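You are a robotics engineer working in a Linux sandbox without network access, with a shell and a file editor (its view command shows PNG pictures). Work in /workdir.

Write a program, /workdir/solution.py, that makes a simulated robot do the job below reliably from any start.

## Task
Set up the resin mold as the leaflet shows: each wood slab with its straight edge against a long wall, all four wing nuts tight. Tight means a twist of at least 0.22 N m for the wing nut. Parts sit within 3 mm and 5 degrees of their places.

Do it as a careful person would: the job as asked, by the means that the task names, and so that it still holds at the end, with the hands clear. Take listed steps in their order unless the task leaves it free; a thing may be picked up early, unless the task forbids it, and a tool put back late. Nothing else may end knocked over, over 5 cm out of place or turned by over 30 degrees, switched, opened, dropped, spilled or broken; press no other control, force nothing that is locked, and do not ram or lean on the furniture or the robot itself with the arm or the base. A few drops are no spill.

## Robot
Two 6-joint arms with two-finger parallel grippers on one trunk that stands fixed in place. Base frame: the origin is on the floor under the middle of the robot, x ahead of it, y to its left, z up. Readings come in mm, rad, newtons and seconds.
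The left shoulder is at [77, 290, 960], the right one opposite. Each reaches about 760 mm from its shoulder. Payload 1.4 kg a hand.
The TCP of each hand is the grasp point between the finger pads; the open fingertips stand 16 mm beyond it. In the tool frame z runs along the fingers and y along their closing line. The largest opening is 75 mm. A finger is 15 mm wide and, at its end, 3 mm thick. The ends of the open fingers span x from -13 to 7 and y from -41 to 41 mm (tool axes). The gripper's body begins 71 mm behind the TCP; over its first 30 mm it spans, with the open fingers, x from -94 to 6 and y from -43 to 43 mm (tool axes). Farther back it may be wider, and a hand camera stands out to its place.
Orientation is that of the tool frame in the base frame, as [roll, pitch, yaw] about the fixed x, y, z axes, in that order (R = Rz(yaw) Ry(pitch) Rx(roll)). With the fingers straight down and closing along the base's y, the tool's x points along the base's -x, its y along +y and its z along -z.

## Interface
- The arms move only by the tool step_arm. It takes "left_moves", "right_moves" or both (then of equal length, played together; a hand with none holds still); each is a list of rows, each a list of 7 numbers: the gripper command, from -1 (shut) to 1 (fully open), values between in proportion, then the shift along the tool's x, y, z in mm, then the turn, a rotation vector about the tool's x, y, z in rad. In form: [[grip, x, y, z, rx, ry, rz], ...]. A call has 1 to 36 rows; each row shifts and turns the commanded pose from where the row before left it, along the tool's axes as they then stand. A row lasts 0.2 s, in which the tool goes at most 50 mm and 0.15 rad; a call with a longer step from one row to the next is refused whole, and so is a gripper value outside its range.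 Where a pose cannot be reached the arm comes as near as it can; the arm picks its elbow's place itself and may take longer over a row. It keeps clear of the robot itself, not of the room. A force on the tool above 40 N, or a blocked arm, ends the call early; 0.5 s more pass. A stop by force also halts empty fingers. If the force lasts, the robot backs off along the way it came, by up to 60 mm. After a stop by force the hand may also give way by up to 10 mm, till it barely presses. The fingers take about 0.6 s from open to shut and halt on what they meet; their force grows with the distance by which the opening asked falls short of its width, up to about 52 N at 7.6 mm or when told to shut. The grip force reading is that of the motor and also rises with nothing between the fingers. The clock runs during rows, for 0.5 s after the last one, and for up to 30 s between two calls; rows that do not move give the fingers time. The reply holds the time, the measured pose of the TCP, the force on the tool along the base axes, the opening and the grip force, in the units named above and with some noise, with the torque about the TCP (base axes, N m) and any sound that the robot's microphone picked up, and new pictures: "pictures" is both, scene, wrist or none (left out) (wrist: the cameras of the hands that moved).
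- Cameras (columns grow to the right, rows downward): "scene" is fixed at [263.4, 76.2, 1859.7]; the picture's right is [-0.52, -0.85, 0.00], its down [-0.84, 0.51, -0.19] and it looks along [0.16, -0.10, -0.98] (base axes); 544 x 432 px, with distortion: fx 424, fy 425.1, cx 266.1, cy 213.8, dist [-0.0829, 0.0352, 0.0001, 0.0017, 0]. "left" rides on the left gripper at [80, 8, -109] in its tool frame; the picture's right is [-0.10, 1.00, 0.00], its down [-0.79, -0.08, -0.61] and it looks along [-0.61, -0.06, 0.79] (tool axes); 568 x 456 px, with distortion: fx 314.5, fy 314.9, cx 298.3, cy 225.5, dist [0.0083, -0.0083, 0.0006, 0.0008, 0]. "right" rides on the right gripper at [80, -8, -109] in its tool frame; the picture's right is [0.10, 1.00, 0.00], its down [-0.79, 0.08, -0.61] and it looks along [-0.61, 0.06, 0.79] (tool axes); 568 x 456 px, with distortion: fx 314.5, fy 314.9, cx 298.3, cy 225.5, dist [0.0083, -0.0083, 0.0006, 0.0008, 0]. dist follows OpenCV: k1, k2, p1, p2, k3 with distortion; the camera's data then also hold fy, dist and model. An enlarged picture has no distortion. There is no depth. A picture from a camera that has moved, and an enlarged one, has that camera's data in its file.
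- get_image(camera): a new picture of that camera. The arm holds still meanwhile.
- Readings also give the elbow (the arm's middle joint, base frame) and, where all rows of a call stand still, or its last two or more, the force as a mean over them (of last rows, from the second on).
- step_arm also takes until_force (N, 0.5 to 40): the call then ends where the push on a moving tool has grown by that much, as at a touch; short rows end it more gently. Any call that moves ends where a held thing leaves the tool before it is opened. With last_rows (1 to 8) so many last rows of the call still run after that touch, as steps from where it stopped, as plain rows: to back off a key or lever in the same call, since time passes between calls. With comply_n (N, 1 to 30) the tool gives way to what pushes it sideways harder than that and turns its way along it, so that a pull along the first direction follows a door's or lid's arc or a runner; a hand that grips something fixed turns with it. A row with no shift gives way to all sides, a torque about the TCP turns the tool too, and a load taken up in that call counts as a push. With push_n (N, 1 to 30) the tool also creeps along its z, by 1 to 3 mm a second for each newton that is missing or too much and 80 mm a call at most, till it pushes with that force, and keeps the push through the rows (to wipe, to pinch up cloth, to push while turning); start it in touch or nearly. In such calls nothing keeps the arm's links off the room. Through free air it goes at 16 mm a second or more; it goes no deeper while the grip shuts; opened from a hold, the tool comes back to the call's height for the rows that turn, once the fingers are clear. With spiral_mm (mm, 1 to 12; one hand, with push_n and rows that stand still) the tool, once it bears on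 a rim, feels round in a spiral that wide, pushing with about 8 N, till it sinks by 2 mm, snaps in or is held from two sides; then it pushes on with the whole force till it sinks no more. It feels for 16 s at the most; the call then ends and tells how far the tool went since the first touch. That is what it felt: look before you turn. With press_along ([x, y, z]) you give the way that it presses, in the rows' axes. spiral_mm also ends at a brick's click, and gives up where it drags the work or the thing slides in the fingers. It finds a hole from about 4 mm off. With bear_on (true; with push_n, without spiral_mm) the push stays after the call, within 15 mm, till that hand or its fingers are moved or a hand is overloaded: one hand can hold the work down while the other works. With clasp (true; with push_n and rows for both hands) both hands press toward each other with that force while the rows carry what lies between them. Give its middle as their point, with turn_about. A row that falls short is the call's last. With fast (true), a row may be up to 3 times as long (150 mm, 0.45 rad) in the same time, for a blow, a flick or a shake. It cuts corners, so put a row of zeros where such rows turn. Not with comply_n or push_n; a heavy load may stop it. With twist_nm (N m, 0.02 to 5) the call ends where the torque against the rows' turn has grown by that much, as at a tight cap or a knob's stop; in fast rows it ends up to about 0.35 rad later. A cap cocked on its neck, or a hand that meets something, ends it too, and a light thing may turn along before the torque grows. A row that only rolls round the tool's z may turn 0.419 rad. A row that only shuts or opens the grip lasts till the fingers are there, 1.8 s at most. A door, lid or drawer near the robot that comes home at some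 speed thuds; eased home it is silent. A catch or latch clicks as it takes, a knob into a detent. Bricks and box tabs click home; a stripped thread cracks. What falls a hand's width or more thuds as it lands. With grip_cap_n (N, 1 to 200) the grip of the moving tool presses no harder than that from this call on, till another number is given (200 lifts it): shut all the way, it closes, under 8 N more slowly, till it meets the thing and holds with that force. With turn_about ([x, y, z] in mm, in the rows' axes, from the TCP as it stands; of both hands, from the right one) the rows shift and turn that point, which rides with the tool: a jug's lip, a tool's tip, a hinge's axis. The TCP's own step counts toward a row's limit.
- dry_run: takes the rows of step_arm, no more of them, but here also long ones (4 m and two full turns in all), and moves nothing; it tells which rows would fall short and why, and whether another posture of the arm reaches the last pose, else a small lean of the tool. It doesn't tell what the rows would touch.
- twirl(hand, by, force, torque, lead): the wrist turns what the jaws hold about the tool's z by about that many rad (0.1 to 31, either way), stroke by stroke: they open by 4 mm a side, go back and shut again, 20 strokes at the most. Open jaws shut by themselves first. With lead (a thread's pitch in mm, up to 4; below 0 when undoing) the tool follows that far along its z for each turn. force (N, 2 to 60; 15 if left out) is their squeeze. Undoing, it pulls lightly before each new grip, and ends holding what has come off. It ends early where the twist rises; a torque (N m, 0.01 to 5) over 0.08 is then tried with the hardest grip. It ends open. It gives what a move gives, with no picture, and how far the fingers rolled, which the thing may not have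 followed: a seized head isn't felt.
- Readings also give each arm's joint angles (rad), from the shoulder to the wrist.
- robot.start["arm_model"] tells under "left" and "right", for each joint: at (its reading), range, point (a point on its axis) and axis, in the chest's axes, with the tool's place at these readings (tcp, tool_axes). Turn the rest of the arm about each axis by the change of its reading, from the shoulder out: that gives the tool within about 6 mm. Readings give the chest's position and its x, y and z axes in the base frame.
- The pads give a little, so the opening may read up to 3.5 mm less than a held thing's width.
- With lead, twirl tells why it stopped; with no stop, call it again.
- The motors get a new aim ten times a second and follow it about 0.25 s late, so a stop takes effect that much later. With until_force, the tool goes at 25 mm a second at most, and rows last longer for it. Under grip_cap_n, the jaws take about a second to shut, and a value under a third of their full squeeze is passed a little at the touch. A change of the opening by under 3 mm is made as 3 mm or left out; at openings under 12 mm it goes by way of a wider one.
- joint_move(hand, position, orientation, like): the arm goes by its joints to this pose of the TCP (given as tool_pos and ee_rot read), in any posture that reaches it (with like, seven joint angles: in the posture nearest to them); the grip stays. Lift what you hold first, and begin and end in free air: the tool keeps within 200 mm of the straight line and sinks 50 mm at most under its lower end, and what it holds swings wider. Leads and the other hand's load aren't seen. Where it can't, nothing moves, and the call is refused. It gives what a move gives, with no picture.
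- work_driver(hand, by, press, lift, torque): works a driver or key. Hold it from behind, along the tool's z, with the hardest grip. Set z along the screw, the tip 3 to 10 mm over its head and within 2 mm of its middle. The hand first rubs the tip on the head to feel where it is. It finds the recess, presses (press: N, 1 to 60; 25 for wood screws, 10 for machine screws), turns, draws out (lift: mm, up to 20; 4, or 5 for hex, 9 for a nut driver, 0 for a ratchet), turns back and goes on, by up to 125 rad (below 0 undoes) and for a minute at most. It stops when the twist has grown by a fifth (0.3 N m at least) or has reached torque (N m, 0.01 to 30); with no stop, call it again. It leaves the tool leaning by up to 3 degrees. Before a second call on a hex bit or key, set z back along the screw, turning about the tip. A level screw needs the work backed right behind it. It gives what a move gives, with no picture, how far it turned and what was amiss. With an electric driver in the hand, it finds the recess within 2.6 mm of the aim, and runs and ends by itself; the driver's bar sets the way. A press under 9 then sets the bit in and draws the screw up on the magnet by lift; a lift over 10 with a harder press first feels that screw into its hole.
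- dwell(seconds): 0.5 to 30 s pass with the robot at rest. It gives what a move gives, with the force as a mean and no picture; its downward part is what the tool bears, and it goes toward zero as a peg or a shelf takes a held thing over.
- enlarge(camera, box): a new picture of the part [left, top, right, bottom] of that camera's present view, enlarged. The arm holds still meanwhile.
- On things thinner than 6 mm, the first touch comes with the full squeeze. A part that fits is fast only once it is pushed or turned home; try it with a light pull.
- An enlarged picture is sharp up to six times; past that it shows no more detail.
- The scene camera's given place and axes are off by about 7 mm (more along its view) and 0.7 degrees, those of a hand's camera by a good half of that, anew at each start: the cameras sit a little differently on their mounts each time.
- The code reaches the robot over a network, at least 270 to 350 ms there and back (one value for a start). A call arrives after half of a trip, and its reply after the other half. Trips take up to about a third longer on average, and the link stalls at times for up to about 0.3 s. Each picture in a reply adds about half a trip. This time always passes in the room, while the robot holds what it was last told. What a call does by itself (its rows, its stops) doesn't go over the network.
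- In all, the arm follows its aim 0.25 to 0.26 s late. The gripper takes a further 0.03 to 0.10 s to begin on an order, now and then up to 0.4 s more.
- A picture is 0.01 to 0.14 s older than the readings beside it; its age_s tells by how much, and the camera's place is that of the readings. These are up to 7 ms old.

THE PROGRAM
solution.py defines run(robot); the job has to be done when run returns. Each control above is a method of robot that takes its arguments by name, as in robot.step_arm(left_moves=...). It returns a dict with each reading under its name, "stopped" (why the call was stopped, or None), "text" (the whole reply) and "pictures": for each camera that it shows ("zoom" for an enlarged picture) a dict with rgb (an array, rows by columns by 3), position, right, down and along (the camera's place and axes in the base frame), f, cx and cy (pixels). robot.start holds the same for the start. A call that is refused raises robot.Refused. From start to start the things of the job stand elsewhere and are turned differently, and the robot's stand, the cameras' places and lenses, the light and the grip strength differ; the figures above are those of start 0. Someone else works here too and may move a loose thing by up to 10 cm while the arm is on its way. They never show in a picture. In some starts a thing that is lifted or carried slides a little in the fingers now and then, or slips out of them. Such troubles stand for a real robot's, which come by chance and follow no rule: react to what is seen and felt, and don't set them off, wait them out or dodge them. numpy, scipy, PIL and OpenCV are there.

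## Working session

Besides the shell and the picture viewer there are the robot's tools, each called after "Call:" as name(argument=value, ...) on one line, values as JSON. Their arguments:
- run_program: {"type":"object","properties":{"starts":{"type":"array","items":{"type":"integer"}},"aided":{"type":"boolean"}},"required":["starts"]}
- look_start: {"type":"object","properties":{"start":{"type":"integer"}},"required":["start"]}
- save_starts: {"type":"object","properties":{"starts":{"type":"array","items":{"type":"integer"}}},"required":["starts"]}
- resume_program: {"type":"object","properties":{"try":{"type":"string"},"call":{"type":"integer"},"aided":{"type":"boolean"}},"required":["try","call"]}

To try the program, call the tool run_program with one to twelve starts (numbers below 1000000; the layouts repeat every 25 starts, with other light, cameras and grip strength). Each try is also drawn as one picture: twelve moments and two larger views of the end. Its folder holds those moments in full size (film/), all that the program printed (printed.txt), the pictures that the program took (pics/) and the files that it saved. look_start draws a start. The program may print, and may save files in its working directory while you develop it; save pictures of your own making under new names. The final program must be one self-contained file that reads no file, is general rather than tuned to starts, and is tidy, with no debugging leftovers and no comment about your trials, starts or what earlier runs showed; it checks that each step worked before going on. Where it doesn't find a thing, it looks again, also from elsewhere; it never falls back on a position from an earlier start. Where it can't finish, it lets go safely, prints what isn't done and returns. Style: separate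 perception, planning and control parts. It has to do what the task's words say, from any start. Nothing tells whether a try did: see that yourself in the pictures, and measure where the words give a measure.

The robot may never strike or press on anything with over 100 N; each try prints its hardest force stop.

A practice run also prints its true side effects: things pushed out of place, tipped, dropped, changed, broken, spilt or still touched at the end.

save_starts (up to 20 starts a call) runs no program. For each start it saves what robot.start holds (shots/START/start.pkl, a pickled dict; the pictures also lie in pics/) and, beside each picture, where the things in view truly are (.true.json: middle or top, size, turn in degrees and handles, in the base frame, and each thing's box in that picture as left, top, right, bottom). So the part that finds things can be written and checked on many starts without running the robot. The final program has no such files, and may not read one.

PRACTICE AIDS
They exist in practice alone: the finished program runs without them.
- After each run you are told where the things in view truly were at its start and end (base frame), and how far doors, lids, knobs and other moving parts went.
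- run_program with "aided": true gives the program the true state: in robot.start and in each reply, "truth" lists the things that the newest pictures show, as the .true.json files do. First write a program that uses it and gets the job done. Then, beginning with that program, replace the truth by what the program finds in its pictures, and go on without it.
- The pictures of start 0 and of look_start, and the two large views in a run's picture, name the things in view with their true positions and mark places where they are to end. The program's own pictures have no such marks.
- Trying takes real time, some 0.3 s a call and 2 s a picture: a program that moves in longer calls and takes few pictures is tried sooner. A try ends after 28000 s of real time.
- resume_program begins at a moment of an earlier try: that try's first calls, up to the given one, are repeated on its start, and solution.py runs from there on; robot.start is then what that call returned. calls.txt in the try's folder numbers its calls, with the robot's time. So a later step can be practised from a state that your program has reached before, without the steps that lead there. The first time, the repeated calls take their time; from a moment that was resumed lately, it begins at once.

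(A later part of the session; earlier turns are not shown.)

```bash
cd /workdir && cat src/g_control.py; cat dev/dbg.py dev/full.py dev/mk.py dev/ed.py dev/res.sh dev/sum.sh dev/cp.py dev/core.py
```

```text
# ======================================================================================
# Control: the arms
# ======================================================================================
STIFFNESS = np.array([80.0, 80.0, 80.0, 12.0, 10.0, 10.0])  # N m per rad
STICTION = np.array([3.5, 12.0, 7.0, 6.0, 4.5, 5.0]) / 1000  # how far a joint's aim leads it


class Mishap(Exception):
    """A step did not work out."""


class Arm:
    """One arm with its gripper and camera. Poses are true ones, as the belief has them."""

    def __init__(self, rig, name):
        self.rig, self.name, start, belief = rig, name, rig.reply, rig.world.belief
        foot = pose(position=np.add(start["chest position"], (60, 300 * SIDE[name], 0)))
        self.hand = belief.add(Hand(foot), Hand.SPREAD)
        mount = inv(self.read_pose()) @ picture_pose(start["pictures"][name])
        self.camera = belief.add(Node(self.hand, mount), spread(3.5, 0.3))
        self.note_readings()
        self.aim, self.order = self.joints, self.opening
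        self.sag, self.stuck = np.zeros(6), np.zeros(6)
        self.fingers_seen, self.load, self.parked = False, None, False

    def reading(self, what):
        return self.rig.reply[f"{self.name}_{what}"]

    def read_pose(self):
        return pose(Rotation.from_euler("xyz", self.reading("ee_rot")).as_matrix(), self.reading("tool_pos"))

    def note_readings(self):
        self.joints = arm_joints(inv(self.hand.foot) @ self.read_pose())[0]
        self.opening = self.reading("grip_width")
        self.hand.read(self.joints)

    @property
    def pose(self):
        return self.hand.pose

    def rows(self, aims, pace, turn_pace):
        """Rows of step_arm that lead through the aims of the joints."""
        rows, joints, grip = [], self.aim, float(np.clip(2 * self.order / FULL_OPENING - 1, -1, 1))
        for aim in aims:
            for count in itertools.count(1):
                frames = [arm_chain(joints + (aim - joints) * i / count)[2] for i in range(count + 1)]
                steps = [difference(inv(a) @ b, np.eye(4)) for a, b in zip(frames, frames[1:])]
                if all(norm(step[:3]) <= pace and norm(step[3:]) <= turn_pace for step in steps):
                    break
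            rows += [[grip, *map(float, step)] for step in steps]
            joints = aim
        return rows

    def drive(self, aims, pace=35.0, turn_pace=0.13, look=False, opening=None, **options):
        """Leads the joints' aim through the given values, once the fingers are at the opening if one is given."""
        if opening is not None:
            self.order, aims = opening, [self.aim, *aims]
        rows, self.parked = self.rows(aims, pace, turn_pace), False
        for first in range(0, len(rows), 36):
            pictures = "wrist" if look and first + 36 >= len(rows) else "none"
            reply = self.rig.call("step_arm", **{self.name + "_moves": rows[first:first + 36]}, pictures=pictures, **options)
            if reply["stopped"]:
                self.aim, self.stuck = self.joints, np.zeros(6)
                if "twist_nm" in options and "torque" in reply["stopped"]:
                    return
                raise Mishap(f"the {self.name} arm was stopped: {reply['stopped']}")
        self.aim = aims[-1]

    def lead(self, start, end):
        """By how much the aim must lead for the joints to go from start to end against friction."""
        return np.clip(self.stuck + 3 * (end - start), -STICTION, STICTION)

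    def travel(self, path, learn=0.7, **options):
        """Moves freely through the joint readings of the path."""
        aims, start = [], self.joints
        for joints in path:
            self.stuck = self.lead(start, joints)
            aims.append(joints + self.sag + self.stuck)
            start = joints
        self.drive(aims, **options)
        self.sag = self.sag + learn * (path[-1] - self.joints)

    def press(self, poses, force=(0, 0, 0), **options):
        """Leads the tool through the poses, with the aim beyond them by what gives the force, in N."""
        aims, start = [], self.joints
        for tool, push in zip(poses, np.broadcast_to(force, (len(poses), 3))):
            joints = self.hand.joints_for(tool)[0]
            points, axes, frame = arm_chain(joints)
            self.stuck, start = self.lead(start, joints), joints
            aims.append(joints + self.sag + self.stuck + np.cross(axes, frame[:3, 3] - points) @ push / 1000 / STIFFNESS)
        self.drive(aims, **options)

    def relax(self, **options):
        """Brings the aim back to where the tool is, so that it stops pressing."""
        self.stuck = np.zeros(6)
        self.drive([self.joints + self.sag], **options)

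    def line(self, start, end, step=25.0):
        """Joint readings along the straight way between two poses."""
        way = difference(end, start)
        count = max(1, int(np.ceil(max(norm(way[:3]) / step, norm(way[3:]) / 0.12))))
        return [self.hand.joints_for(blend(start, end, (i + 1) / count))[0] for i in range(count)]

    def move(self, *targets, **options):
        """Moves freely along straight ways through the poses."""
        starts = (self.pose, *targets)
        self.travel([joints for a, b in zip(starts, targets) for joints in self.line(a, b)], **options)

    def miss(self, target):
        return difference(target, self.pose)

    def settle(self, target, across=0.8, along=1.5, tries=4, turn=0.012):
        """Corrects till the tool is within so many mm of the pose, sideways and in height."""
        for _ in range(tries):
            miss = self.miss(target)
            if norm(miss[:2]) < across and abs(miss[2]) < along and norm(miss[3:]) < turn:
                break
            self.move(target, learn=0.5)

    def set_opening(self, opening):
        self.drive([], opening=opening)

    @property
    def twist(self):
        """The torque against a clockwise turn of the hanging tool, in N m."""
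        return self.reading("ft_torque")[2]

    def carrying(self, frame):
        """The tool's pose that puts what it holds at the frame."""
        return frame @ inv(self.load.state)

    def points(self):
        """Points all over the hand and what it holds, in the tool's axes."""
        points = hand_points(round(max(self.order, self.opening)))
        if self.load is None:
            return points
        return np.vstack([points, apply(self.load.state, np.vstack([self.load.shape.sole, self.load.shape.sole * 0.4]))])

    def screens(self):
        """What of the hand hides things from its camera."""
        return [(self.pose, hand_solids(round(self.opening)), 1.5 if self.fingers_seen else 7.0)]

    def calibrate_camera(self, sight):
        """Finds where the camera sits, from the open fingertips in its picture."""
        belief = self.rig.world.belief
        before = belief.save()
        tips = [Body(FingerShape(side), self.hand, pose(position=(0, side * self.opening / 2, 0))) for side in (-1, 1)]
        fit(belief, sight.views, self.camera, tips, reaches=(20, 12, 6, 3, 2.5))
        self.fingers_seen = min(tip.support for tip in tips) > 0.85
        if not self.fingers_seen:
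            belief.restore(before)

    def body_screens(self):
        """What of the arm hides things from other cameras."""
        points = apply(self.hand.true_foot, arm_chain(self.joints)[0])
        joints = [points[0] - 150 * UP, *points[1:5], apply(self.pose, (-30, 0, -70)), self.camera.pose[:3, 3]]
        links = [Solid(np.vstack([a + box(*[(-42, 42)] * 3), b + box(*[(-42, 42)] * 3)])) for a, b in zip(joints, joints[1:])]
        return [(np.eye(4), links, 0.0), (self.pose, hand_solids(round(self.opening)), 5.0)]


class Rig:
    """The robot with its two arms and three cameras."""

    def __init__(self, robot, world):
        self.robot, self.world, self.reply = robot, world, robot.start
        self.arms = [Arm(self, name) for name in SIDE]
        self.scene_camera = world.belief.add(Node(None, picture_pose(robot.start["pictures"]["scene"])), spread(8, 0.6))

    def call(self, control, **arguments):
        reply = getattr(self.robot, control)(**arguments)
        if "left_tool_pos" in reply:
            self.reply = reply
            for arm in self.arms:
                arm.note_readings()
        return reply

    def picture(self, camera):
        return View(self.call("get_image", camera=camera)["pictures"][camera])

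    def enlarged(self, camera, view, centre, times):
        """An enlarged picture round a pixel of the camera's whole view."""
        size = view.size / times
        corner = np.clip(centre - size / 2, 0, view.size - size)
        box_ = [int(value) for value in (*corner, *(corner + size))]
        return View(self.robot.enlarge(camera=camera, box=box_)["pictures"]["zoom"])

    def scene_sight(self, area=None, grain=1.1):
        """The scene camera's picture, with enlarged ones of about grain mm a pixel that cover the points of the area."""
        view = self.picture("scene")
        screens = [screen for arm in self.arms for screen in arm.body_screens()]
        sight = Sight(self.scene_camera, [view], lambda: list(screens))
        if area is None:
            return sight
        local = apply(inv(self.scene_camera.pose), area)
        times = np.clip(np.median(local[:, 2]) / view.focal[0] / grain, 1.5, 6)
        pixels = view.project(local)
        pixels, size = pixels[view.shows(pixels, 0)], view.size / times
        while len(pixels) > 0.02 * len(area):
            corner = pixels[pixels[:, 1].argmin()]
            band = pixels[pixels[:, 1] < corner[1] + size[1] - 6]
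            centre = np.array([band[:, 0].min(), corner[1]]) - 3 + size / 2
            sight.views.append(self.enlarged("scene", view, centre, times))
            pixels = pixels[(np.abs(pixels - centre) > size / 2 - 2).any(axis=1)]
        return sight

    def hand_sight(self, arm, close_up=None, times=3.0):
        """The picture that came with the arm's last move, or a new one, and an enlarged one round a point."""
        picture = self.reply["pictures"].get(arm.name)
        views = [View(picture) if picture else self.picture(arm.name)]
        if close_up is not None:
            views.append(self.enlarged(arm.name, views[0], views[0].project(apply(inv(arm.camera.pose), close_up)), times))
        self.world.belief.forget(arm.hand, Hand.PLAY_SPREAD, Hand.PLAY)
        arm.hand.state = arm.hand.state * (np.arange(len(arm.hand.state)) < Hand.PLAY.start)
        return Sight(arm.camera, views, arm.screens)


import pickle,time,traceback,io,os
np.set_printoptions(precision=1,suppress=True,linewidth=200)
LOGF=open('log.txt','w');REC=None
def log(*a):
    print('%3d'%(REC.n if REC else 0),*['%.1f'%x if isinstance(x,float) else x for x in a],file=LOGF,flush=True)
class Recorder:
    """keeps all replies so that the program can be replayed offline"""
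    def __init__(s,robot,n=0):
        global REC
        REC=s;s.r=robot;s.start=robot.start;s.Refused=robot.Refused;s.f=open('calls.pkl','wb');s.n=n;s.keep('start',{},robot.start)
    def keep(s,name,k,reply):
        d=dict(reply);d['pictures']={c:{**p,'rgb':cv2.imencode('.png',p['rgb'])[1]} for c,p in reply.get('pictures',{}).items()}
        pickle.dump((name,k,d),s.f);s.f.flush()
    def __getattr__(s,name):
        def f(**k):
            r=getattr(s.r,name)(**k);s.n+=1;s.keep(name,k,r)
            t=r.get('text','')
            for line in t.split('\n'):
                if any(w in line.lower() for w in ('sound','thud','click','short','slip','stopp')): log('   text:',line[:200])
            return r
        return f
def deg6(t): return np.asarray(t)*[1,1,1,57.3,57.3,57.3]
def log_look(H,arm,sight):
    W=H.world
    log('   look',arm.name[0],'%.0f %.2f'%W.agreement(),' '.join('%s %.0f %.2f'%(b.shape.name[:3],b.seen,b.support) for b in W.bodies if b.seen and b.support<.7))
    os.makedirs('ov',exist_ok=True);ims=[]
    for v in sight.views:
        im=cv2.resize(v.rgb.astype(np.uint8),None,fx=2,fy=2,interpolation=cv2.INTER_CUBIC)
        for b in W.known():
            T=inv(arm.camera.pose)@b.pose;P=apply(T,b.shape.edges(inv(T)[:3,3])[0]);P=P[P[:,2]>20]
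            for p in v.project(P)[::2]: cv2.circle(im,(int(round(p[0]*2+.5)),int(round(p[1]*2+.5))),1,(255,0,0) if b is arm.load else (255,255,0),-1)
        ims.append(cv2.resize(im,(1136,912)))
    cv2.imwrite('ov/%03d.jpg'%REC.n,np.hstack(ims)[:,:,::-1],[1,80])
class Pick(pickle.Pickler):
    def persistent_id(s,o):
        if isinstance(o,Recorder): return 'REC'
        if isinstance(o,type) and globals().get(o.__name__) is o: return o.__name__
        if isinstance(o,Shape): return [k for k,v in globals().items() if v is o][0]
class Unpick(pickle.Unpickler):
    def persistent_load(s,k): return globals()[k]
def checkpoint(H,name):
    Pick(open('cp_%s.pkl'%name,'wb')).dump((REC.n,H));log('checkpoint',name)
def restore(robot,path):
    R=Recorder(robot);n,H=Unpick(open(path,'rb')).load();R.n=n;H.rig.reply={**robot.start};return H
class TapeThenLive:
    """recorded replies up to a call, then the live robot"""
    def __init__(s,robot,run,first,last):
        s.r=robot;s.Refused=robot.Refused;s.i=first;s.last=last;s.c={};f=open('/workdir/runs/%s/calls.pkl'%run,'rb')
        for i in range(last+1):
            x=pickle.load(f)
            if i>=first: s.c[i]=x
        s.start=s.decode(s.c[first][2])
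    def decode(s,d): return {**d,'pictures':{c:{**p,'rgb':cv2.imdecode(p['rgb'],1)} for c,p in d.get('pictures',{}).items()}}
    def __getattr__(s,name):
        def f(**k):
            s.i+=1
            if s.i>s.last: return getattr(s.r,name)(**k)
            assert s.c[s.i][0]==name;return s.decode(s.c[s.i][2])
        return f
def restore_to(robot,run,cp,call):
    p='/workdir/runs/%s/cp_%s.pkl'%(run,cp);n=Unpick(open(p,'rb')).load()[0]
    return restore(TapeThenLive(robot,run,n,call),p)
def run(robot):
    try: Job(Recorder(robot)).work()
    except SystemExit: pass
import sys,glob
src=''.join(open(f).read() for f in sorted(glob.glob('/workdir/src/[a-z]_*.py')))
for f in sys.argv[1:]: src+='\n'+open('/workdir/dev/'+f).read()
open('/workdir/solution.py','w').write(src.rstrip()+'\n');compile(src,'s','exec')
def sub(f,a,b,n=1):
    f='/workdir/src/'+[x for x in __import__('os').listdir('/workdir/src') if x.startswith(f)][0]
    s=open(f).read();assert s.count(a)==n,(f,a,s.count(a));open(f,'w').write(s.replace(a,b))
def between(f,a,b,new):
    f='/workdir/src/'+[x for x in __import__('os').listdir('/workdir/src') if x.startswith(f)][0]
    s=open(f).read();assert s.count(a)==1,(f,a,s.count(a));i=s.index(a);j=s.index(b,i+1) if b else len(s);open(f,'w').write(s[:i]+new+s[j:])
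#!/bin/bash
# res.sh RUN CHECKPOINT: builds a solution that goes on from a checkpoint
cd /workdir; cat > dev/_res.py <<EOF
def run(robot):
    try: restore(robot,'/workdir/runs/$1/cp_$2.pkl').work()
    except SystemExit: pass
EOF
python dev/mk.py dbg.py _res.py; grep "checkpoint $2" runs/$1/log.txt
#!/bin/bash
# sum.sh RUN...: the unusual lines of the logs
for r in "$@"; do echo "== $r"; grep -E "MISHAP|MISSING|text:|raked|survey|towed|Trace|ALERT" /workdir/runs/$r/log.txt | cut -c1-130
awk '/ work /{w++} / home /{h++} / line /{l++} / plan /{p++} / stroke /{s++} END{print "work",w,"home",h,"line",l,"plans",p,"strokes",s}' /workdir/runs/$r/log.txt; done
# offline: load a checkpoint
exec(open('/workdir/dev/core.py').read())
import os;os.chdir('/tmp')
exec(open('/workdir/dev/dbg.py').read())
os.chdir('/workdir')
def load(run,cp): return Unpick(open('/workdir/runs/%s/cp_%s.pkl'%(run,cp),'rb')).load()[1]
def calls(run):
    f=open('/workdir/runs/%s/calls.pkl'%run,'rb');out=[]
    while True:
        try: out.append(pickle.load(f))
        except EOFError: return out
def decode(d): return {**d,'pictures':{c:{**p,'rgb':cv2.imdecode(p['rgb'],1)} for c,p in d.get('pictures',{}).items()}}
class Tape:
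    Refused=KeyError
    def __init__(s,run,n,first=0): s.c=calls(run);s.i=n-first;s.start=decode(s.c[s.i][2])
    def __getattr__(s,name):
        def f(**k):
            s.i+=1;n,kk,d=s.c[s.i];assert n==name,(n,name);return decode(d)
        return f
def replay(run,cp,first=0):
    global LOGF
    os.chdir('/tmp');p='/workdir/runs/%s/cp_%s.pkl'%(run,cp);n=Unpick(open(p,'rb')).load()[0]
    return restore(Tape(run,n,first),p)
def marks(W,sight,v,k=4,bodies=None):
    im=cv2.resize(v.rgb.astype(np.uint8),None,fx=k,fy=k,interpolation=cv2.INTER_CUBIC);lens=sight.camera.pose
    zoom=v.focal[0]/sight.views[0].focal[0]
    for b in bodies or W.known():
        e=find_edges(v,lens,b,W.blockers(sight,b),np.ceil(2.5*zoom))
        if e is None: continue
        P,ac,fo,me,w=e;px=v.project(apply(inv(lens)@b.pose,P));er=(px*ac).sum(1,keepdims=True)-fo
        ok=((abs(er)<.6+.5*zoom)&(me>.04)).any(1)
        for p,o in zip(px,ok): cv2.circle(im,(int(round(p[0]*k+(k-1)/2)),int(round(p[1]*k+(k-1)/2))),2,(0,255,0) if o else (255,0,0),-1)
    return im
import sys,glob,time
for f in sorted(glob.glob('/workdir/src/[a-z]_*.py')): exec(compile(open(f).read(),f,'exec'))
np.set_printoptions(precision=2,suppress=True,linewidth=200)
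sys.path.insert(0,'/workdir/dev')
from data import *
exec(open('/workdir/dev/draw.py').read())
def true_poses(s):
    out=[];T=truth(s)
    if not any(t['name']=='mold base' for t in T):
        T.append(dict(name='mold base',centre=[570,{3:100,15:50}.get(s%25,0),0],yaw=-90))
    for t in T:
        sh,off={'mold base':(BASE,0),'long mold wall':(LONG_WALL,0),'short mold wall':(SHORT_WALL,90),'walnut slab':(WALNUT,0),'maple slab':(MAPLE,0),'clamp bar':(BAR,90),'wing nut':(NUT,0)}.get(t['name'],(None,0))
        if sh: out.append((sh,flat(*t['centre'][:2],0,rad(t['yaw']+off))))
    return out
```

```bash
cd /workdir && cat src/h_handling.py
```

```text
# ======================================================================================
# Control: looking, taking, carrying and fitting
# ======================================================================================
IN_HAND = spread([1.5, 0.5, 1.5], [0.7, 2.0, 0.7])
CREEP = spread([0.8, 0.1, 0.8], [0.15, 1.0, 0.15])
SLIP = spread([7, 0.5, 5], [1, 8, 1])
PUSHED = on_plane(30, 8)
QUICK = dict(pace=48, turn_pace=0.148)
ROLLING = dict(fast=True, turn_pace=0.3)
THREAD_PITCH = 1.25
TIGHT = 0.6  # N m as read: well over the twist that is asked for, with the wrist's friction on top
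ROUND_WINGS = 54.0  # the opening at which the fingers pass the wings


class Handler:
    """The skills that the job is made of."""

    def __init__(self, robot):
        self.world = World()
        self.rig = Rig(robot, self.world)
        self.arms, self.base = self.rig.arms, self.world.base

    # ---- looking ----
    def look(self, arm, doubts=None, wide=False, close_up=None):
        world, doubts = self.world, dict(doubts or {})
        sight = self.rig.hand_sight(arm, close_up)
        if not arm.fingers_seen and arm.load is None and arm.opening > 40:
            arm.calibrate_camera(sight)
        if arm.load is not None:
            world.belief.loosen(arm.load, CREEP)
            doubts[arm.load] = SLIP
        world.update(sight, doubts, wide)
        log_look(self, arm, sight)
        if world.agreement()[1] > 0.5:
            missing = world.drop_missing()
            if missing: log('  MISSING', [b.shape.name for b in missing])
            world.discover(sight, {body.shape for body in missing})
        return sight

    def survey(self):
        """Parks the arms and searches the scene camera's pictures for what is lost."""
        world, rig = self.world, self.rig
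        for arm in self.arms:
            self.park(arm)
        if world.outline is None:
            world.find_outline(rig.scene_sight())
        area = np.array([(x, y, world.level + 10) for x in range(230, 800, 20) for y in range(-560, 740, 20)])
        sight = rig.scene_sight(area[world.on_table(area) > 25])
        if world.known():
            world.update(sight, {self.base: PUSHED})
            world.drop_missing()
        world.discover(sight)
        world.refine(sight)
        log('survey', 'lost', [b.shape.name for b in world.lost()])
        return sight

    def calibrate(self):
        """Looks at the parts from several postures of each arm, which tells how its readings are off."""
        centre = self.base.pose[:3, 3]
        for arm in self.arms:
            for count, (back, aside, height, lean, roll) in enumerate(
                    [(170, 40, 220, 12, 0), (170, 270, 220, 10, 0), (130, 170, 140, 5, 75), (150, 120, 140, 5, -75),
                     (120, 20, 130, 22, 20)]):
                point = centre + [-back, SIDE[arm.name] * aside, height]
                tool = drawn_in(arm.hand, hanging(arm.hand, point, rad(lean), rad(roll)))
                arm.travel([arm.hand.joints_for(tool)[0]], look=True, **QUICK)
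                sight = self.look(arm, wide=count < 2)
                if count < 2:
                    self.world.discover(sight)
            self.park(arm)

    # ---- moving ----
    def park(self, arm):
        if not arm.parked:
            tool = parking_pose(arm.hand, self.rig.scene_camera.pose[:3, 3])
            arm.travel(route(arm.hand, Relief(self.world), arm.points(), tool), **QUICK)
            arm.parked = True

    def go_over(self, arm, tool, least):
        """Brings the hand, clear of everything, to at least so many mm over a pose."""
        for other in self.arms:
            if other is not arm:
                self.park(other)
        relief, points = Relief(self.world), arm.points()
        above = hover(arm.hand, relief, points, tool, least)
        if above is None:
            raise Mishap("there is no room over the place")
        arm.travel(route(arm.hand, relief, points, above), look=True, **({} if arm.load else QUICK))

    def rise(self, arm, least=30):
        """Lifts the hand till it is clear of everything."""
        start = arm.pose
        above = hover(arm.hand, Relief(self.world), arm.points(), start, least)
        if above is None:
            above = drawn_in(arm.hand, raised(start, 90))
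        arm.move(raised(start, 0.6 * (above - start)[2, 3]), above, pace=20, look=True)

    def lower(self, arm, tool, height):
        """Brings the fingertips down from so high over a pose, between things."""
        over = raised(tool, height)
        arm.move(over, pace=20)
        arm.settle(over, 1.5, 3.0, 2)
        arm.move(tool, pace=10, learn=0)
        if arm.miss(tool)[2] < -2.5:
            arm.move(raised(tool, max(-4, arm.miss(tool)[2] / 2)), pace=10, learn=0)
        log('  lower', deg6(arm.miss(tool)))
        if arm.miss(tool)[2] < -5:
            raise Mishap("the fingers did not get down")

    # ---- taking and letting go ----
    def sight_part(self, arm, body, tool, opening):
        """Looks at a part from over a pose of the tool, and returns that pose as the part is then seen."""
        world, expected, arm.order = self.world, body.pose, opening
        self.go_over(arm, tool, 40)
        watched = self.base if body.parent is self.base else body
        world.belief.loosen(watched, on_plane(2, 2))
        sight = self.look(arm, {watched: PUSHED}, close_up=body.pose[:3, 3] if body.shape is NUT else None)
        if watched is body and body.parent is not None and not world.confirms(body, 0.5):
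            world.lose(body)
            world.discover(sight, [body.shape])
        if body.parent is None or norm(body.pose[:3, 3] - expected[:3, 3]) > 15 or abs(
                wrap(yaw_of(body.pose) - yaw_of(expected))) > 0.3:
            raise Mishap(f"the {body.shape.name} is not where it was")
        return body.pose @ inv(expected) @ tool

    def take(self, arm, body, grasp):
        self.lower(arm, self.sight_part(arm, body, body.pose @ grasp.tool, grasp.opening), body.shape.top)
        arm.set_opening(0)
        log('  shut', arm.opening, grasp.width)
        rough = body.shape is NUT and not grasp.exact
        if arm.opening < 1.2 or (abs(arm.opening + 1 - grasp.width) > 5 and not rough):
            self.world.belief.loosen(body, on_plane(4, 10))
            raise Mishap(f"the fingers did not close on the {body.shape.name}")
        local, seen = inv(grasp.tool), inv(arm.pose) @ body.pose
        local = nudged(local, difference(seen, local) * [1, 0, 1, 0, 1, 0])
        self.world.attach(body, arm.hand, local, IN_HAND)
        arm.load = body
        self.rise(arm)
        self.check_load(arm)
        log('  held', deg6(difference(body.state, local)))

    def check_load(self, arm, doubts=None):
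        if arm.opening < 1.2:
            raise Mishap(f"the {arm.load.shape.name} slipped from the fingers")
        self.look(arm, doubts)

    def let_go(self, arm, opening):
        arm.relax()
        arm.set_opening(opening)
        arm.load = None

    def set_down(self, arm, place):
        body = arm.load
        self.go_over(arm, arm.carrying(place), 20)
        self.check_load(arm)
        arm.move(arm.carrying(raised(place, 5)), pace=15)
        for force in (2, 4):
            arm.press([arm.carrying(place)], (0, 0, -force), pace=4)
            if (body.pose - place)[2, 3] < 2.5:
                break
        log('  down', deg6(difference(body.pose, place)))
        frame = body.pose
        self.let_go(arm, 52 if body.shape is NUT else arm.opening + 16)
        self.world.lay(body, frame, 2, 1.5)
        self.rise(arm)
        sight = self.look(arm, {body: on_plane(6, 4)})
        if body.shape is NUT and body.parent is not None and not self.world.confirms(body, 0.75):
            self.world.lose(body)
            self.world.discover(sight, [NUT])

    def rake(self, body):
        """Pulls a part that is out of reach nearer."""
        plan = plan_rake(self.world, self.arms, body)
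        if plan is None:
            raise Mishap(f"the {body.shape.name} is out of reach")
        arm, start, end = plan
        way = (end - start)[:3, 3]
        start = self.sight_part(arm, body, start, 50)
        self.lower(arm, start, body.shape.top)
        arm.press([shifted(start, way * share) for share in np.linspace(0.1, 1, 10)], way / norm(way), pace=12)
        moved = (arm.pose - start)[:3, 3] * [1, 1, 0]
        arm.move(shifted(arm.pose, -way / norm(way) * (6 + body.shape.height)), pace=15, learn=0)
        self.world.lay(body, shifted(body.pose, moved * max(0, 1 - 10 / norm(moved))), 12, 10)
        self.rise(arm, 60)
        self.look(arm, {body: PUSHED})
        log('  raked', moved, body.support)

    def free_hands(self):
        """After a mishap: puts down what is still held, and lifts the hands clear."""
        for arm in self.arms:
            if arm.load is not None and arm.opening < 1.2:
                self.world.lose(arm.load)
                arm.load = None
            if arm.load is not None:
                arm.relax()
                self.rise(arm, 15)
                relief = Relief(self.world)
                places = [place for place in free_places(self.world, relief, arm.load.shape)
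                          if strain(arm.hand, arm.carrying(place)) < 1
                          and relief.clearance(apply(arm.carrying(place), hand_points(round(arm.opening + 16))), 4) > 1]
                self.set_down(arm, min(places, key=lambda place: norm(place - arm.load.pose)))
            elif not arm.parked:
                self.let_go(arm, min(FULL_OPENING, arm.opening + 8))
                self.rise(arm)

    # ---- fitting ----
    def offset(self, body, local):
        """How a part lies against a place on the base, in the place's axes."""
        return difference(inv(self.base.pose @ local) @ body.pose, np.eye(4))

    def line_up(self, arm, local, height):
        """Brings what the hand holds to just over a place on the base, by sight."""
        self.go_over(arm, arm.carrying(self.base.pose @ local), height + 12)
        self.world.belief.loosen(self.base, on_plane(1, 0.5))
        self.check_load(arm, {self.base: PUSHED})
        if not self.world.confirms(self.base, 0.5):
            raise Mishap("the base is not where it was")
        for _ in range(4):
            arm.move(arm.carrying(self.base.pose @ raised(local, height)), pace=10, learn=0.5, look=True)
            self.check_load(arm)
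            off = self.offset(arm.load, raised(local, height))
            log('  line', deg6(off))
            if norm(off[:2]) < 1.4 and abs(off[2]) < 3 and norm(off[3:]) < 0.012:
                break

    def work_in(self, arm, local, entry, force=2.5):
        """Bears lightly on the rim and circles ever wider till the part sinks in; the aim makes up for any drift."""
        place, bias = self.base.pose @ raised(local, entry), np.zeros(6)
        angles = np.linspace(0, 4 * np.pi, 13)
        circling = np.c_[np.cos(angles), np.sin(angles), np.zeros((13, 3)), rad(0.3) * np.sin(1.5 * angles)]
        circling *= np.minimum(1, 3 * np.sin(angles / 4))[:, None]
        for radius in (1.5, 2, 2.5, 3, 3.5, 4, 5):
            twists = bias + radius * circling - [0, 0, 3, 0, 0, 0]
            arm.press([arm.carrying(nudged(place, twist)) for twist in twists], (0, 0, -force))
            off = difference(arm.load.pose, place)
            log('  work', deg6(self.offset(arm.load, raised(local, entry))))
            if off[2] < (-3.5 if arm.load.shape is NUT else -5):
                return True
            bias -= off * [1, 1, 0, 0, 0, 0.5]
        return False

    def push_home(self, arm, local):
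        body, place = arm.load, self.base.pose @ local
        for force in (2, 5, 8):
            heights = [*np.arange(self.offset(body, local)[2] - 3, 0, -4), 0, 0, 0]
            arm.press([arm.carrying(place @ flat(0, 0, z, 0.006 * (-1) ** i)) for i, z in enumerate(heights)], (0, 0, -force))
            log('  home', deg6(self.offset(body, local)))
            if self.offset(body, local)[2] < 2.5:
                return True
        return False

    def insert(self, arm, local, entry):
        """Brings what the hand holds into its place, which it enters from so many mm above."""
        for _ in range(2):
            self.line_up(arm, local, entry + 4)
            if self.work_in(arm, local, entry) and (arm.load.shape is NUT or self.push_home(arm, local)):
                return
            arm.relax()
            self.rise(arm, 10)
        raise Mishap(f"the {arm.load.shape.name} did not go in")

    def leave_mounted(self, arm, local, opening):
        body = arm.load
        self.let_go(arm, opening)
        play = on_plane(2, 1) if body.shape in SLAB_PLACES else on_plane(0.5, 0.3)
        for other in self.world.mounted():
            self.world.belief.loosen(other, on_plane(0.25, 0.1))
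        self.world.attach(body, self.base, local, play)
        self.world.belief.loosen(self.base, on_plane(1.5, 0.5))
        self.rise(arm)
        self.look(arm, {self.base: on_plane(6, 3)})
        log('  mounted', body.shape.name, deg6(self.offset(body, local)), body.seen, body.support)

    def nudge(self, slab, x):
        """Pushes a slab against its wall with the shut fingers."""
        plan = plan_nudge(self.world, self.arms, slab, x)
        if plan is None:
            raise Mishap(f"there is no room beside the {slab.shape.name}")
        arm, start, end = plan
        way = (end - start)[:3, 3]
        start = self.sight_part(arm, slab, start, 0)
        self.lower(arm, start, WALL_HEIGHT)
        arm.press([shifted(start, way * share) for share in (0.2, 0.4, 0.6, 0.8, 0.9, 1, 1)], 2.5 * way / norm(way))
        log('  nudge', deg6(arm.miss(shifted(start, way))))
        arm.press([shifted(start, way - 9 * way / norm(way))], pace=8)
        self.world.attach(slab, self.base, slid(SLAB_PLACES[slab.shape], 0, 1, 0), on_plane(2.5, 1.2))
        self.world.belief.loosen(self.base, on_plane(1.5, 0.5))
        self.rise(arm, 50)
        self.look(arm, {slab: on_plane(6, 2)})
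        log('  nudged', deg6(self.offset(slab, SLAB_PLACES[slab.shape])), slab.seen, slab.support)

    def tow(self, goal):
        """Slides the base over the table to the goal, holding a part that is mounted on it."""
        world, base = self.world, self.base
        plan = plan_tow(world, self.arms, goal)
        if plan is None:
            raise Mishap("the base is out of reach")
        arm, handle, grasp = plan
        self.lower(arm, self.sight_part(arm, handle, handle.pose @ grasp.tool, grasp.opening), handle.shape.top)
        arm.set_opening(0)
        grip, effort = inv(base.pose) @ arm.pose, 3.0 + len(world.mounted()) / 2
        try:
            for _ in range(14):
                start, end = arm.pose, goal @ grip
                way = (end - start)[:3, 3] * [1, 1, 0]
                log('  tow', way[:2], effort, deg6(arm.miss(end))[2:])
                if norm(way) < 6:
                    break
                start, share = raised(start, (end - start)[2, 3]), min(1, 60 / norm(way))
                arm.press([blend(start, end, share * i / 8) for i in range(1, 9)], effort * way / norm(way), pace=15)
                lag = (blend(start, end, share) - arm.pose)[:3, 3] @ way / norm(way)
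                effort = np.clip(effort + 0.12 * lag, 2, 25)
        finally:
            world.lay(base, arm.pose @ inv(grip), 5, 2)
        self.let_go(arm, grasp.width + 10)
        self.rise(arm)
        self.look(arm, {base: PUSHED}, wide=True)
        log('  towed', deg6(difference(base.pose, goal)))

    # ---- screwing ----
    def round_hub(self, nut, yaw):
        """The tool's pose round the hub of a nut that is on its stud, at a yaw in the base's axes."""
        x, y, z = nut.state[:3, 3]
        return self.base.pose @ flat(x, y, max(z, BAR_TOP) + Grasp.TIP_HEIGHTS[NUT] + FINGERTIP, yaw) @ pose(DOWN)

    def tool_yaw(self, arm, middle):
        return middle + wrap(yaw_of(inv(self.base.pose) @ arm.pose @ pose(DOWN)) - middle)

    def along_wings(self, nut, middle):
        """The yaw at which a stroke round the middle one starts, with the fingers along the wings."""
        return middle + 0.3 + wrap(yaw_of(nut.state) - middle - 0.3, np.pi)

    def stroke(self, arm, nut, middle):
        """Grips the hub and turns it to a quarter turn past the middle yaw; tells whether the nut came tight."""
        first, last, bearing = self.tool_yaw(arm, middle), middle - np.pi / 2, (0, 0, -1.5)
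        speed = ROLLING if nut.state[2, 3] > BAR_TOP + 1.2 else dict(turn_pace=0.14)
        yaws = np.linspace(first, last, 2 + int(abs(first - last) / 0.27))
        arm.press([self.round_hub(nut, yaw) for yaw in yaws[1:]], bearing, opening=0, twist_nm=0.3, **speed)
        if not 10 < arm.opening < 24:
            raise Mishap("the fingers are not on the nut's hub")
        yaw = self.tool_yaw(arm, middle)
        while yaw > last + 0.1 and arm.twist < TIGHT:
            yaw = max(last, yaw - 0.18)
            arm.press([self.round_hub(nut, yaw)], bearing, turn_pace=0.1)
            log('    twist', np.degrees(yaw - self.tool_yaw(arm, middle)), arm.twist * 100)
        turn = self.tool_yaw(arm, middle) - first
        nut.state = nut.state @ flat(0, 0, THREAD_PITCH * turn / (2 * np.pi), turn)
        log('  stroke', nut.state[2, 3] - BAR_TOP, np.degrees(turn), arm.opening, deg6(arm.miss(self.round_hub(nut, yaw)))[:3], arm.twist * 100)
        return arm.twist >= TIGHT

    def screw(self, arm, nut, middle):
        """Runs the nut between the fingers down its stud in half turns, till it is tight."""
        for count in range(30):
            if self.stroke(arm, nut, middle):
                return
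            look, yaws = count % 4 == 0, np.linspace(self.tool_yaw(arm, middle), self.along_wings(nut, middle), 10)
            arm.travel([arm.hand.joints_for(self.round_hub(nut, yaw))[0] for yaw in yaws[1:]], opening=ROUND_WINGS,
                       look=look, fast=True, turn_pace=0.42)
            if look:
                self.watch_nut(arm, nut)
            arm.settle(self.round_hub(nut, self.along_wings(nut, middle)), 2.0, 1.5, 2, turn=0.1)
        raise Mishap("the nut does not come tight")

    def watch_nut(self, arm, nut):
        """Sees how far down its stud a nut is."""
        self.world.belief.loosen(nut, spread([0, 0, 0.5], [0, 0, 5]))
        self.world.belief.loosen(self.base, on_plane(0.5, 0.2))
        before = nut.state
        self.look(arm, close_up=nut.pose[:3, 3])
        log('  nut seen', nut.state[2, 3] - BAR_TOP, deg6(difference(nut.state, before)), nut.seen, nut.support)
```

```bash
cd /workdir && cat src/i_job.py; cat dev/t13.py; ls runs | tail -30
```

```text
# ======================================================================================
# The job
# ======================================================================================
SLAB_GAP = 14.0  # room for a finger between a slab and its wall
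ENTRY = {LONG_WALL: STUD_TOP - PLATE_TOP, SHORT_WALL: WALL_HEIGHT, WALNUT: WALL_HEIGHT, MAPLE: WALL_HEIGHT,
         BAR: STUD_TOP - PLATE_TOP - WALL_HEIGHT, NUT: STUD_TOP - BAR_TOP}
MOST_TRIES = 8


class Job(Handler):
    """The leaflet's steps in their order."""

    def __init__(self, robot):
        super().__init__(robot)
        self.home, self.done = None, 0

    def steps(self):
        yield "finding the parts", self.explore
        yield "the near long wall", lambda: self.mount(LONG_WALL, NEAR_WALL)
        yield "bringing the base within reach", lambda: self.move_base(near_berth(self.world))
        yield "the far long wall", lambda: self.mount(LONG_WALL, FAR_WALL)
        for place in SHORT_WALL_PLACES:
            yield "a short wall", functools.partial(self.mount, SHORT_WALL, place)
        for shape, place in SLAB_PLACES.items():
            yield f"the {shape.name}", functools.partial(self.mount, shape, slid(place, 0, SLAB_GAP, 0))
            yield f"the {shape.name} against its wall", functools.partial(self.close_gap, shape)
        for place in BAR_PLACES:
            yield "a clamp bar", functools.partial(self.mount, BAR, place)
        yield "bringing the studs within reach", lambda: self.move_base(screwing_berth(self.world, self.arms))
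        for place in NUT_PLACES:
            yield "a wing nut", functools.partial(self.fasten, place)
        for place in NUT_PLACES:
            yield "trying a wing nut again", functools.partial(self.fasten, place)
        yield "putting the mold back", lambda: self.move_base(self.home)

    def explore(self):
        sight = self.survey()
        if self.base.parent is None:
            raise Mishap("the base was not found")
        self.calibrate()
        self.world.find_outline(sight)
        self.world.find_leaflet(sight)
        self.home = self.base.pose

    def keep_free(self):
        """The table that the base has yet to slide over."""
        return [swept_zone(self.base.pose, near_berth(self.world))]

    def candidates(self, shape):
        if not self.world.loose(shape):
            self.survey()
        if not self.world.loose(shape):
            raise Mishap(f"no loose {shape.name} was found")
        return self.world.loose(shape)

    def fetch(self, shape, places, arms=None):
        """Gets a part into a hand that can bring it to one of the places on the base; returns the plan and that place."""
        for _ in range(6):
            bodies, goals = self.candidates(shape), [self.base.pose @ place for place in places]
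            plans = [plan_transfer(self.world, self.arms, body, goals, self.keep_free(), arms) for body in bodies]
            plan = min(filter(None, plans), key=lambda plan: plan.cost, default=None)
            if plan is None:
                self.rake(min(bodies, key=lambda body: body.pose[0, 3]))
                continue
            log('plan', shape.name, plan.arm.name, plan.final, plan.cost, plan.body.pose[:2, 3], plan.place[:2, 3])
            self.take(plan.arm, plan.body, plan.grasp)
            if plan.final:
                return plan, next(place for place, goal in zip(places, goals) if goal is plan.place)
            self.set_down(plan.arm, plan.place)
        raise Mishap(f"no way was found to bring a {shape.name}")

    def mount(self, shape, place):
        plan, local = self.fetch(shape, [place @ flat(0, 0, 0, turn) for turn in np.arange(0, 6, shape.period)])
        self.insert(plan.arm, local, ENTRY[shape])
        self.leave_mounted(plan.arm, local, release_opening(plan.grasp))

    def close_gap(self, shape):
        slab, x = self.world.mounted(shape)[0], 0.0
        for _ in range(4):
            self.nudge(slab, x)
            off = self.offset(slab, SLAB_PLACES[shape])
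            if off[1] + abs(off[5]) * shape.length / 2 < 1.6:
                return
            x = 40 * np.sign(off[5]) * (abs(off[5]) > 0.004)
        raise Mishap(f"the {shape.name} does not lie against its wall")

    def move_base(self, goal):
        if norm(goal[:2, 3] - self.base.pose[:2, 3]) < 10:
            return
        zones = [swept_zone(self.base.pose, goal)]
        for body in in_zone(self.world, zones[0]):
            plan = plan_transfer(self.world, self.arms, body, [], zones)
            if plan is None:
                raise Mishap(f"there is no place for the {body.shape.name} out of the base's way")
            log('plan aside', body.shape.name, plan.arm.name, plan.cost, body.pose[:2, 3], plan.place[:2, 3])
            self.take(plan.arm, body, plan.grasp)
            self.set_down(plan.arm, plan.place)
        self.tow(goal)

    def fasten(self, place):
        """Puts a nut on the stud unless one is there, and turns it till it is tight."""
        stud = self.base.pose @ place
        arm = min(self.arms, key=lambda arm: plan_strokes(arm.hand, stud)[0])
        middle = plan_strokes(arm.hand, stud)[1]
        nut = next((nut for nut in self.world.mounted(NUT) if norm(self.offset(nut, place)[:2]) < 20), None)
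        if nut is None:
            nut = self.start_nut(arm, place, middle + np.pi / 2)
        else:
            self.sight_part(arm, nut, self.round_hub(nut, self.along_wings(nut, middle)), ROUND_WINGS)
            self.lower(arm, self.round_hub(nut, self.along_wings(nut, middle)), NUT.top)
        self.screw(arm, nut, middle)
        self.let_go(arm, ROUND_WINGS)
        self.rise(arm)
        self.watch_nut(arm, nut)
        if self.offset(nut, place)[2] > 2.5:
            raise Mishap("the nut is not down on its bar")

    def start_nut(self, arm, place, yaw):
        """Brings a nut onto the stud's tip, with the tool at this yaw, and keeps hold of it."""
        nut = self.fetch(NUT, [place @ flat(0, 0, 0, yaw + turn) for turn in (0, np.pi)], [arm])[0].body
        local = place @ flat(0, 0, 0, yaw + yaw_of(pose(DOWN) @ nut.state))
        self.insert(arm, local, ENTRY[NUT])
        self.world.attach(nut, self.base, raised(local, self.offset(nut, local)[2]), spread([0.2, 0.2, 0.7], [0.3, 0.3, 3]))
        arm.load = None
        return nut

    def work(self):
        steps = list(self.steps())
        while self.done < len(steps):
            name, step = steps[self.done]
            checkpoint(self, '%02d' % self.done); log('STEP', self.done, name)
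            for attempt in range(MOST_TRIES):
                try:
                    if attempt:
                        self.free_hands()
                    step()
                    break
                except Mishap as mishap:
                    log('MISHAP', mishap)
            else:
                print("Not done:", ", ".join(name for name, _ in steps[self.done:]))
                return
            self.done += 1
        for arm in self.arms:
            self.park(arm)


def run(robot):
    Job(robot).work()
# offline: plan every transfer of the job from the true layouts
exec(open('/workdir/dev/core.py').read())
class A:
    def __init__(s,n): s.name=n;s.hand=Hand(pose(position=(60,300*SIDE[n],960)))
arms=[A(n) for n in SIDE]
def sym(shape,local): return [local@flat(0,0,0,a) for a in np.arange(0,2*np.pi-.1,shape.period)]
def desc(p): 
    g=p.grasp;return '%s%s(%.1f o%d l%d)'%(p.arm.name[0].upper(),'!' if p.final else '>',p.cost,g.tool[0,3],np.degrees(np.arcsin(g.tool[:3,2]@[*(-g.tool[:2,0]/norm(g.tool[:2,0])),0])))
for s in map(int,sys.argv[1:]):
    W=World();t=time.time()
    for sh,P in true_poses(s): W.lay(W.lost(sh)[0],P)
    bx,by=W.base.pose[:2,3];W.leaflet=flat(bx+135,by,740);W.outline=np.array([(bx-238,by-550),(bx-238,by+550),(bx+330,by+550),(bx+330,by-550)])
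    out=[]
    def do(shape,local,zones=(),body=None,use=arms):
        for k in range(4):
            goals=[W.base.pose@l for l in sym(shape,local)] if local is not None else []
            if shape is NUT: goals=[W.base.pose@local@flat(0,0,0,a) for a in rad(np.arange(0,360,45))]
            B=[body] if body else W.loose(shape)
            if shape is NUT: B=[min(B,key=lambda b:norm(b.pose[:2,3]-[60,-300]))]
            plans=[p for b in B if (p:=plan_transfer(W,use,b,goals,zones))]
            if not plans:
                b=B[0];out.append(shape.name[:2]+' NONE[%d,%d]'%(len(holds(arms,Relief(W),b.pose,grasps(shape))),sum(len(holds(arms,Relief(W,[b]),g,[x for x in grasps(shape) if x.exact],release_opening)) for g in goals)));W.attach(b,W.base,local,np.zeros(6));return
            p=min(plans,key=lambda p:p.cost);out.append(shape.name[:2]+desc(p));body=p.body
            if p.final: W.attach(p.body,W.base,local,np.zeros(6));return
            W.lay(p.body,p.place)
            if local is None: return
    zone=[np.array([(200,by-150),(200,by+150),(bx+100,by+150),(bx+100,by-150)])]
    do(LONG_WALL,NEAR_WALL,zone)
    for b in W.loose(SHORT_WALL): do(SHORT_WALL,None,zone,b)
    W.lay(W.base,flat(max(bx-238+104,420),by,0,-np.pi/2))
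    do(LONG_WALL,FAR_WALL)
    for l in SHORT_WALL_PLACES: do(SHORT_WALL,l)
    for sh in (WALNUT,MAPLE): do(sh,slid(SLAB_PLACES[sh],0,14,0))
    for l in BAR_PLACES: do(BAR,l)
    W.lay(W.base,flat(W.base.pose[0,3],max(by,260),0,-np.pi/2))
    for l in NUT_PLACES: do(NUT,l)
    print(s,'%ds'%(time.time()-t),' '.join(o for o in out if 'NONE' in o or float(o.split('(')[1].split()[0])>(4 if '!' in o else 7)),flush=True)
007_start10
007_start16
007_start18
007_start22
007_start9
008_start1
008_start18
008_start2
008_start3
008_start4
008_start5
008_start6
008_start7
009_start0
010_start1
011_start1
011_start6
012_start6
013_start6
014_start2
014_start6
015_start2
015_start6
016_start6
017_start10
017_start2
017_start3
017_start8
018_start2
019_start2
```

```bash
cd /workdir && bash dev/sum.sh 017_start2 017_start3 017_start10 017_start8; cat dev/x8.py dev/x7.py; tail -30 runs/019_start2/log.txt
```

```text
== 017_start2
  8 survey lost []
 70   towed [ 3.5 -2.6  1.2 -0.   0.   0.6]
 77   MISSING ['clamp bar']
199   raked [ -81.6 -101.3   -0. ] 1.0
217 survey lost []
244   towed [ 3.2  2.4  0.   0.   0.  -0. ]
296    text: stopped in row 7 (left hand): the torque grew by the amount asked; the commanded pose is now the measured one
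354    text: stopped in row 5 (left hand): the torque grew by the amount asked; the commanded pose is now the measured one
421 MISHAP the fingers are not on the nut's hub
440    text: stopped in row 13 (left hand): the torque grew by the amount asked; the commanded pose is now the measured one
444    text: stopped in row 3 (left hand): the torque grew by the amount asked; the commanded pose is now the measured one
510    text: stopped in row 5 (left hand): the torque grew by the amount asked; the commanded pose is now the measured one
528    text: stopped in row 11 (left hand): the held thing left the tool; the commanded pose is now the measured one
528 MISHAP the left arm was stopped: stopped in row 11 (left hand): the held thing left the tool; the commanded pose is now the me
537 MISHAP the fingers are not on the nut's hub
546 MISHAP the fingers are not on the nut's hub
555 MISHAP the fingers are not on the nut's hub
563 MISHAP the fingers are not on the nut's hub
573    text: stopped in row 10 (left hand): the torque grew by the amount asked; the commanded pose is now the measured one
573 MISHAP the fingers are not on the nut's hub
581    text: stopped in row 4 (left hand): the torque grew by the amount asked; the commanded pose is now the measured one
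597    text: stopped in row 3 (left hand): the torque grew by the amount asked; the commanded pose is now the measured one
609    text: stopped in row 3 (left hand): the torque grew by the amount asked; the commanded pose is now the measured one
616 MISHAP the wing nut is not where it was
621 MISHAP the wing nut is not where it was
630    text: stopped in row 3 (left hand): the torque grew by the amount asked; the commanded pose is now the measured one
643    text: stopped in row 3 (left hand): the torque grew by the amount asked; the commanded pose is now the measured one
663   towed [-8.4  5.7 -0.2 -0.   0.  -3.8]
work 27 home 8 line 20 plans 20 strokes 50
== 017_start3
  7 survey lost []
 68   towed [ 2.7 -2.2  0.9  0.   0.  -0.4]
106   MISSING ['maple slab']
212   towed [ 2.7 -1.8  0.1 -0.   0.  -0.1]
266    text: stopped in row 5 (left hand): the torque grew by the amount asked; the commanded pose is now the measured one
329    text: stopped in row 4 (left hand): the torque grew by the amount asked; the commanded pose is now the measured one
393    text: stopped in row 8 (left hand): the torque grew by the amount asked; the commanded pose is now the measured one
456    text: stopped in row 5 (left hand): the torque grew by the amount asked; the commanded pose is now the measured one
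467    text: stopped in row 3 (left hand): the torque grew by the amount asked; the commanded pose is now the measured one
479    text: stopped in row 3 (left hand): the torque grew by the amount asked; the commanded pose is now the measured one
491    text: stopped in row 3 (left hand): the torque grew by the amount asked; the commanded pose is now the measured one
503    text: stopped in row 5 (left hand): the held thing left the tool; the commanded pose is now the measured one
503 MISHAP the left arm was stopped: stopped in row 5 (left hand): the held thing left the tool; the commanded pose is now the mea
513    text: stopped in row 4 (left hand): the torque grew by the amount asked; the commanded pose is now the measured one
530   towed [-10.8   9.2   1.3  -0.    0.   -4.1]
work 15 home 8 line 29 plans 19 strokes 56
== 017_start10
  8 survey lost []
 72   towed [-2.1  0.3  0.8 -0.   0.   1.5]
167    text: stopped in row 13 (right hand): the held thing left the tool; the commanded pose is now the measured one
167 MISHAP the right arm was stopped: stopped in row 13 (right hand): the held thing left the tool; the commanded pose is now the 
176 survey lost []
223   raked [-129.6  -28.    -0. ] 0.9
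253   towed [ 3.  -0.5 -0.  -0.   0.  -0.6]
256 MISHAP the wing nut is not where it was
261   MISSING ['wing nut']
314    text: stopped in row 4 (left hand): the torque grew by the amount asked; the commanded pose is now the measured one
380    text: stopped in row 5 (left hand): the torque grew by the amount asked; the commanded pose is now the measured one
451    text: stopped in row 5 (left hand): the torque grew by the amount asked; the commanded pose is now the measured one
451 MISHAP the fingers are not on the nut's hub
460    text: stopped in row 4 (left hand): the torque grew by the amount asked; the commanded pose is now the measured one
476 survey lost []
538    text: stopped in row 6 (left hand): the torque grew by the amount asked; the commanded pose is now the measured one
551    text: stopped in row 3 (left hand): the torque grew by the amount asked; the commanded pose is now the measured one
563    text: stopped in row 3 (left hand): the torque grew by the amount asked; the commanded pose is now the measured one
575    text: stopped in row 3 (left hand): the torque grew by the amount asked; the commanded pose is now the measured one
588    text: stopped in row 5 (left hand): the torque grew by the amount asked; the commanded pose is now the measured one
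607   towed [-8.3  3.   0.8 -0.   0.  -2.5]
work 14 home 9 line 28 plans 22 strokes 56
== 017_start8
  7 survey lost []
 65   towed [ 0.2 -0.6  1.   0.  -0.  -0.8]
209   towed [-0.6  3.5  0.   0.  -0.   0.6]
254    text: stopped in row 8 (right hand): the torque grew by the amount asked; the commanded pose is now the measured one
313    text: stopped in row 6 (right hand): the torque grew by the amount asked; the commanded pose is now the measured one
373    text: stopped in row 8 (right hand): the torque grew by the amount asked; the commanded pose is now the measured one
381 MISHAP the wing nut is not where it was
389 survey lost []
391 MISHAP the wing nut is not where it was
399 survey lost []
401 MISHAP the wing nut is not where it was
409 survey lost []
411 MISHAP the wing nut is not where it was
419 survey lost []
421 MISHAP the wing nut is not where it was
429 survey lost []
431 MISHAP the wing nut is not where it was
439 survey lost []
441 MISHAP the wing nut is not where it was
449 survey lost []
451 MISHAP the wing nut is not where it was
work 14 home 8 line 21 plans 25 strokes 39
def stroke(self,arm,nut,middle):
    def show(tag):
        T=inv(self.base.pose@NUT_PLACES[3])@arm.pose@pose(DOWN)
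        log(tag,T[:3,3],T[:2,2]*1000,np.degrees(yaw_of(T)),arm.opening,np.array(arm.reading('wrist_force')),np.array(arm.reading('ft_torque'))*100,(arm.aim-arm.joints)*1000)
        sight=self.rig.hand_sight(arm);log_look(self,arm,sight)
    first,last=self.tool_yaw(arm,middle),middle-np.pi/2
    for a,b in ((0,.5),(.5,.75),(.75,.88),(.88,1)):
        arm.press([self.round_hub(nut,first+(last-first)*s) for s in np.linspace(a,b,5)[1:]],(0,0,-1.5),twist_nm=.3,**ROLLING);show('to %.2f'%b)
    self.rig.call('dwell',seconds=1);show('dwell')
    arm.set_opening(54);show('open')
    raise SystemExit
Handler.stroke=stroke
def run(robot):
    try: restore_to(robot,'017_start2','16',484).work()
    except SystemExit: pass
def run(robot):
    J=Job(Recorder(robot));arm=J.arms[0]
    def T(yaw): return flat(524,243,830,yaw)@pose(DOWN)
    ahead=yaw_of(hanging(arm.hand,(524,243,830))@pose(DOWN))
    def show(tag,t): log(tag,deg6(arm.miss(t)),np.array(arm.reading('joint angles'))*57.3,(arm.aim-arm.joints)*1000)
    arm.travel([arm.hand.joints_for(raised(T(ahead+1.3),60))[0]]);arm.move(T(ahead+1.3));arm.settle(T(ahead+1.3));show('start',T(ahead+1.3))
    for fast in (1,0):
      for end in (-1.6,-1.8,-2.0):
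        arm.press([T(ahead+y) for y in np.linspace(1.3,end,12)[1:]],**(ROLLING if fast else {}));show('end %d %.2f'%(fast,end),T(ahead+end))
        J.rig.call('dwell',seconds=1);show('  later',T(ahead+end))
        arm.press([T(ahead+y) for y in np.linspace(end,1.3,12)[1:]],**(ROLLING if fast else {}));show('back',T(ahead+1.3))
469 plan wing nut left True 0.0 [357.6 -90.6] [526.8 237.2]
472    look l 428 0.90 mol 13 0.56 sho 18 0.66
474   lower [ 0.7  0.2  1.4 -0.3 -0.1  0.4]
475   shut 16.8 17.8
476    look l 179 0.80 mol 18 0.48
476   held [ 1.6  0.   0.6  0.2 -1.  -0.3]
477    look l 825 0.94 sho 78 0.70
478    look l 810 0.93 mol 17 0.68
478   line [ 1.  -2.9  5.8 -1.1 -0.5  0.2]
479    look l 804 0.94 
479   line [-2.1  1.9  0.4  0.2  0.3 -0.1]
480    look l 806 0.95 
480   line [-1.6  2.3 -0.4  0.4 -0.1 -0.1]
481    look l 802 0.94 
481   line [-0.8 -0.6 -0.2  0.1 -0.1 -0.1]
482   work [-1.  -0.5 -0.6 -0.2  0.3  0.3]
483   work [-0.3 -0.5 -0.4 -0.3  0.2 -0.2]
484   work [ 1.8  0.7 -5.3 -0.4 -0.3  0.1]
485 to 0.50 [ -0.2 -13.2   8.4] [11.2 78.6] 67.7 16.8 [ 3.3  0.2 -3.2] [ 8. 18.  4.] [ -2.7 -94.1  91.8 -92.7  -5.5 -31.9]
486    look l 802 0.94 
487 to 0.75 [ 9.3 31.5 53.4] [ -48.  -147.4] 21.6 16.9 [2.5 0.7 4.2] [-17.  16.   2.] [ -5.8  30.9  47.3  67.6   2.7 -16.9]
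488    look l 802 0.94 
489 to 0.88 [ 2.4 -0.1 24.4] [-5.3  2.3] -0.8 16.7 [ 2.9 -1.6  0.2] [12.  7.  6.] [ -2.7 -25.4  34.2 -19.6  -1.2 -30.5]
490    look l 802 0.94 
491 to 1.00 [ 1.6 -1.1 24.1] [-1.3  3.2] -22.3 16.7 [2.1 0.1 1.2] [-9.  6.  3.] [  4.2 -23.2  28.2 -15.3  -4.4 -32.5]
492    look l 802 0.94 
493 dwell [ 1.6 -1.2 24. ] [-3.   3.9] -22.4 16.7 [ 2.4 -0.6  1.1] [2. 9. 1.] [  3.5 -22.7  27.1 -15.   -2.6 -29.7]
494    look l 802 0.94 
495 open [ 1.1 -0.9 23.9] [-2.4  4.7] -22.7 53.8 [ 1.9 -0.4 -1.1] [2. 0. 0.] [  2.4 -24.   29.  -16.6  -3.1 -24.6]
496    look l 802 0.94 
```

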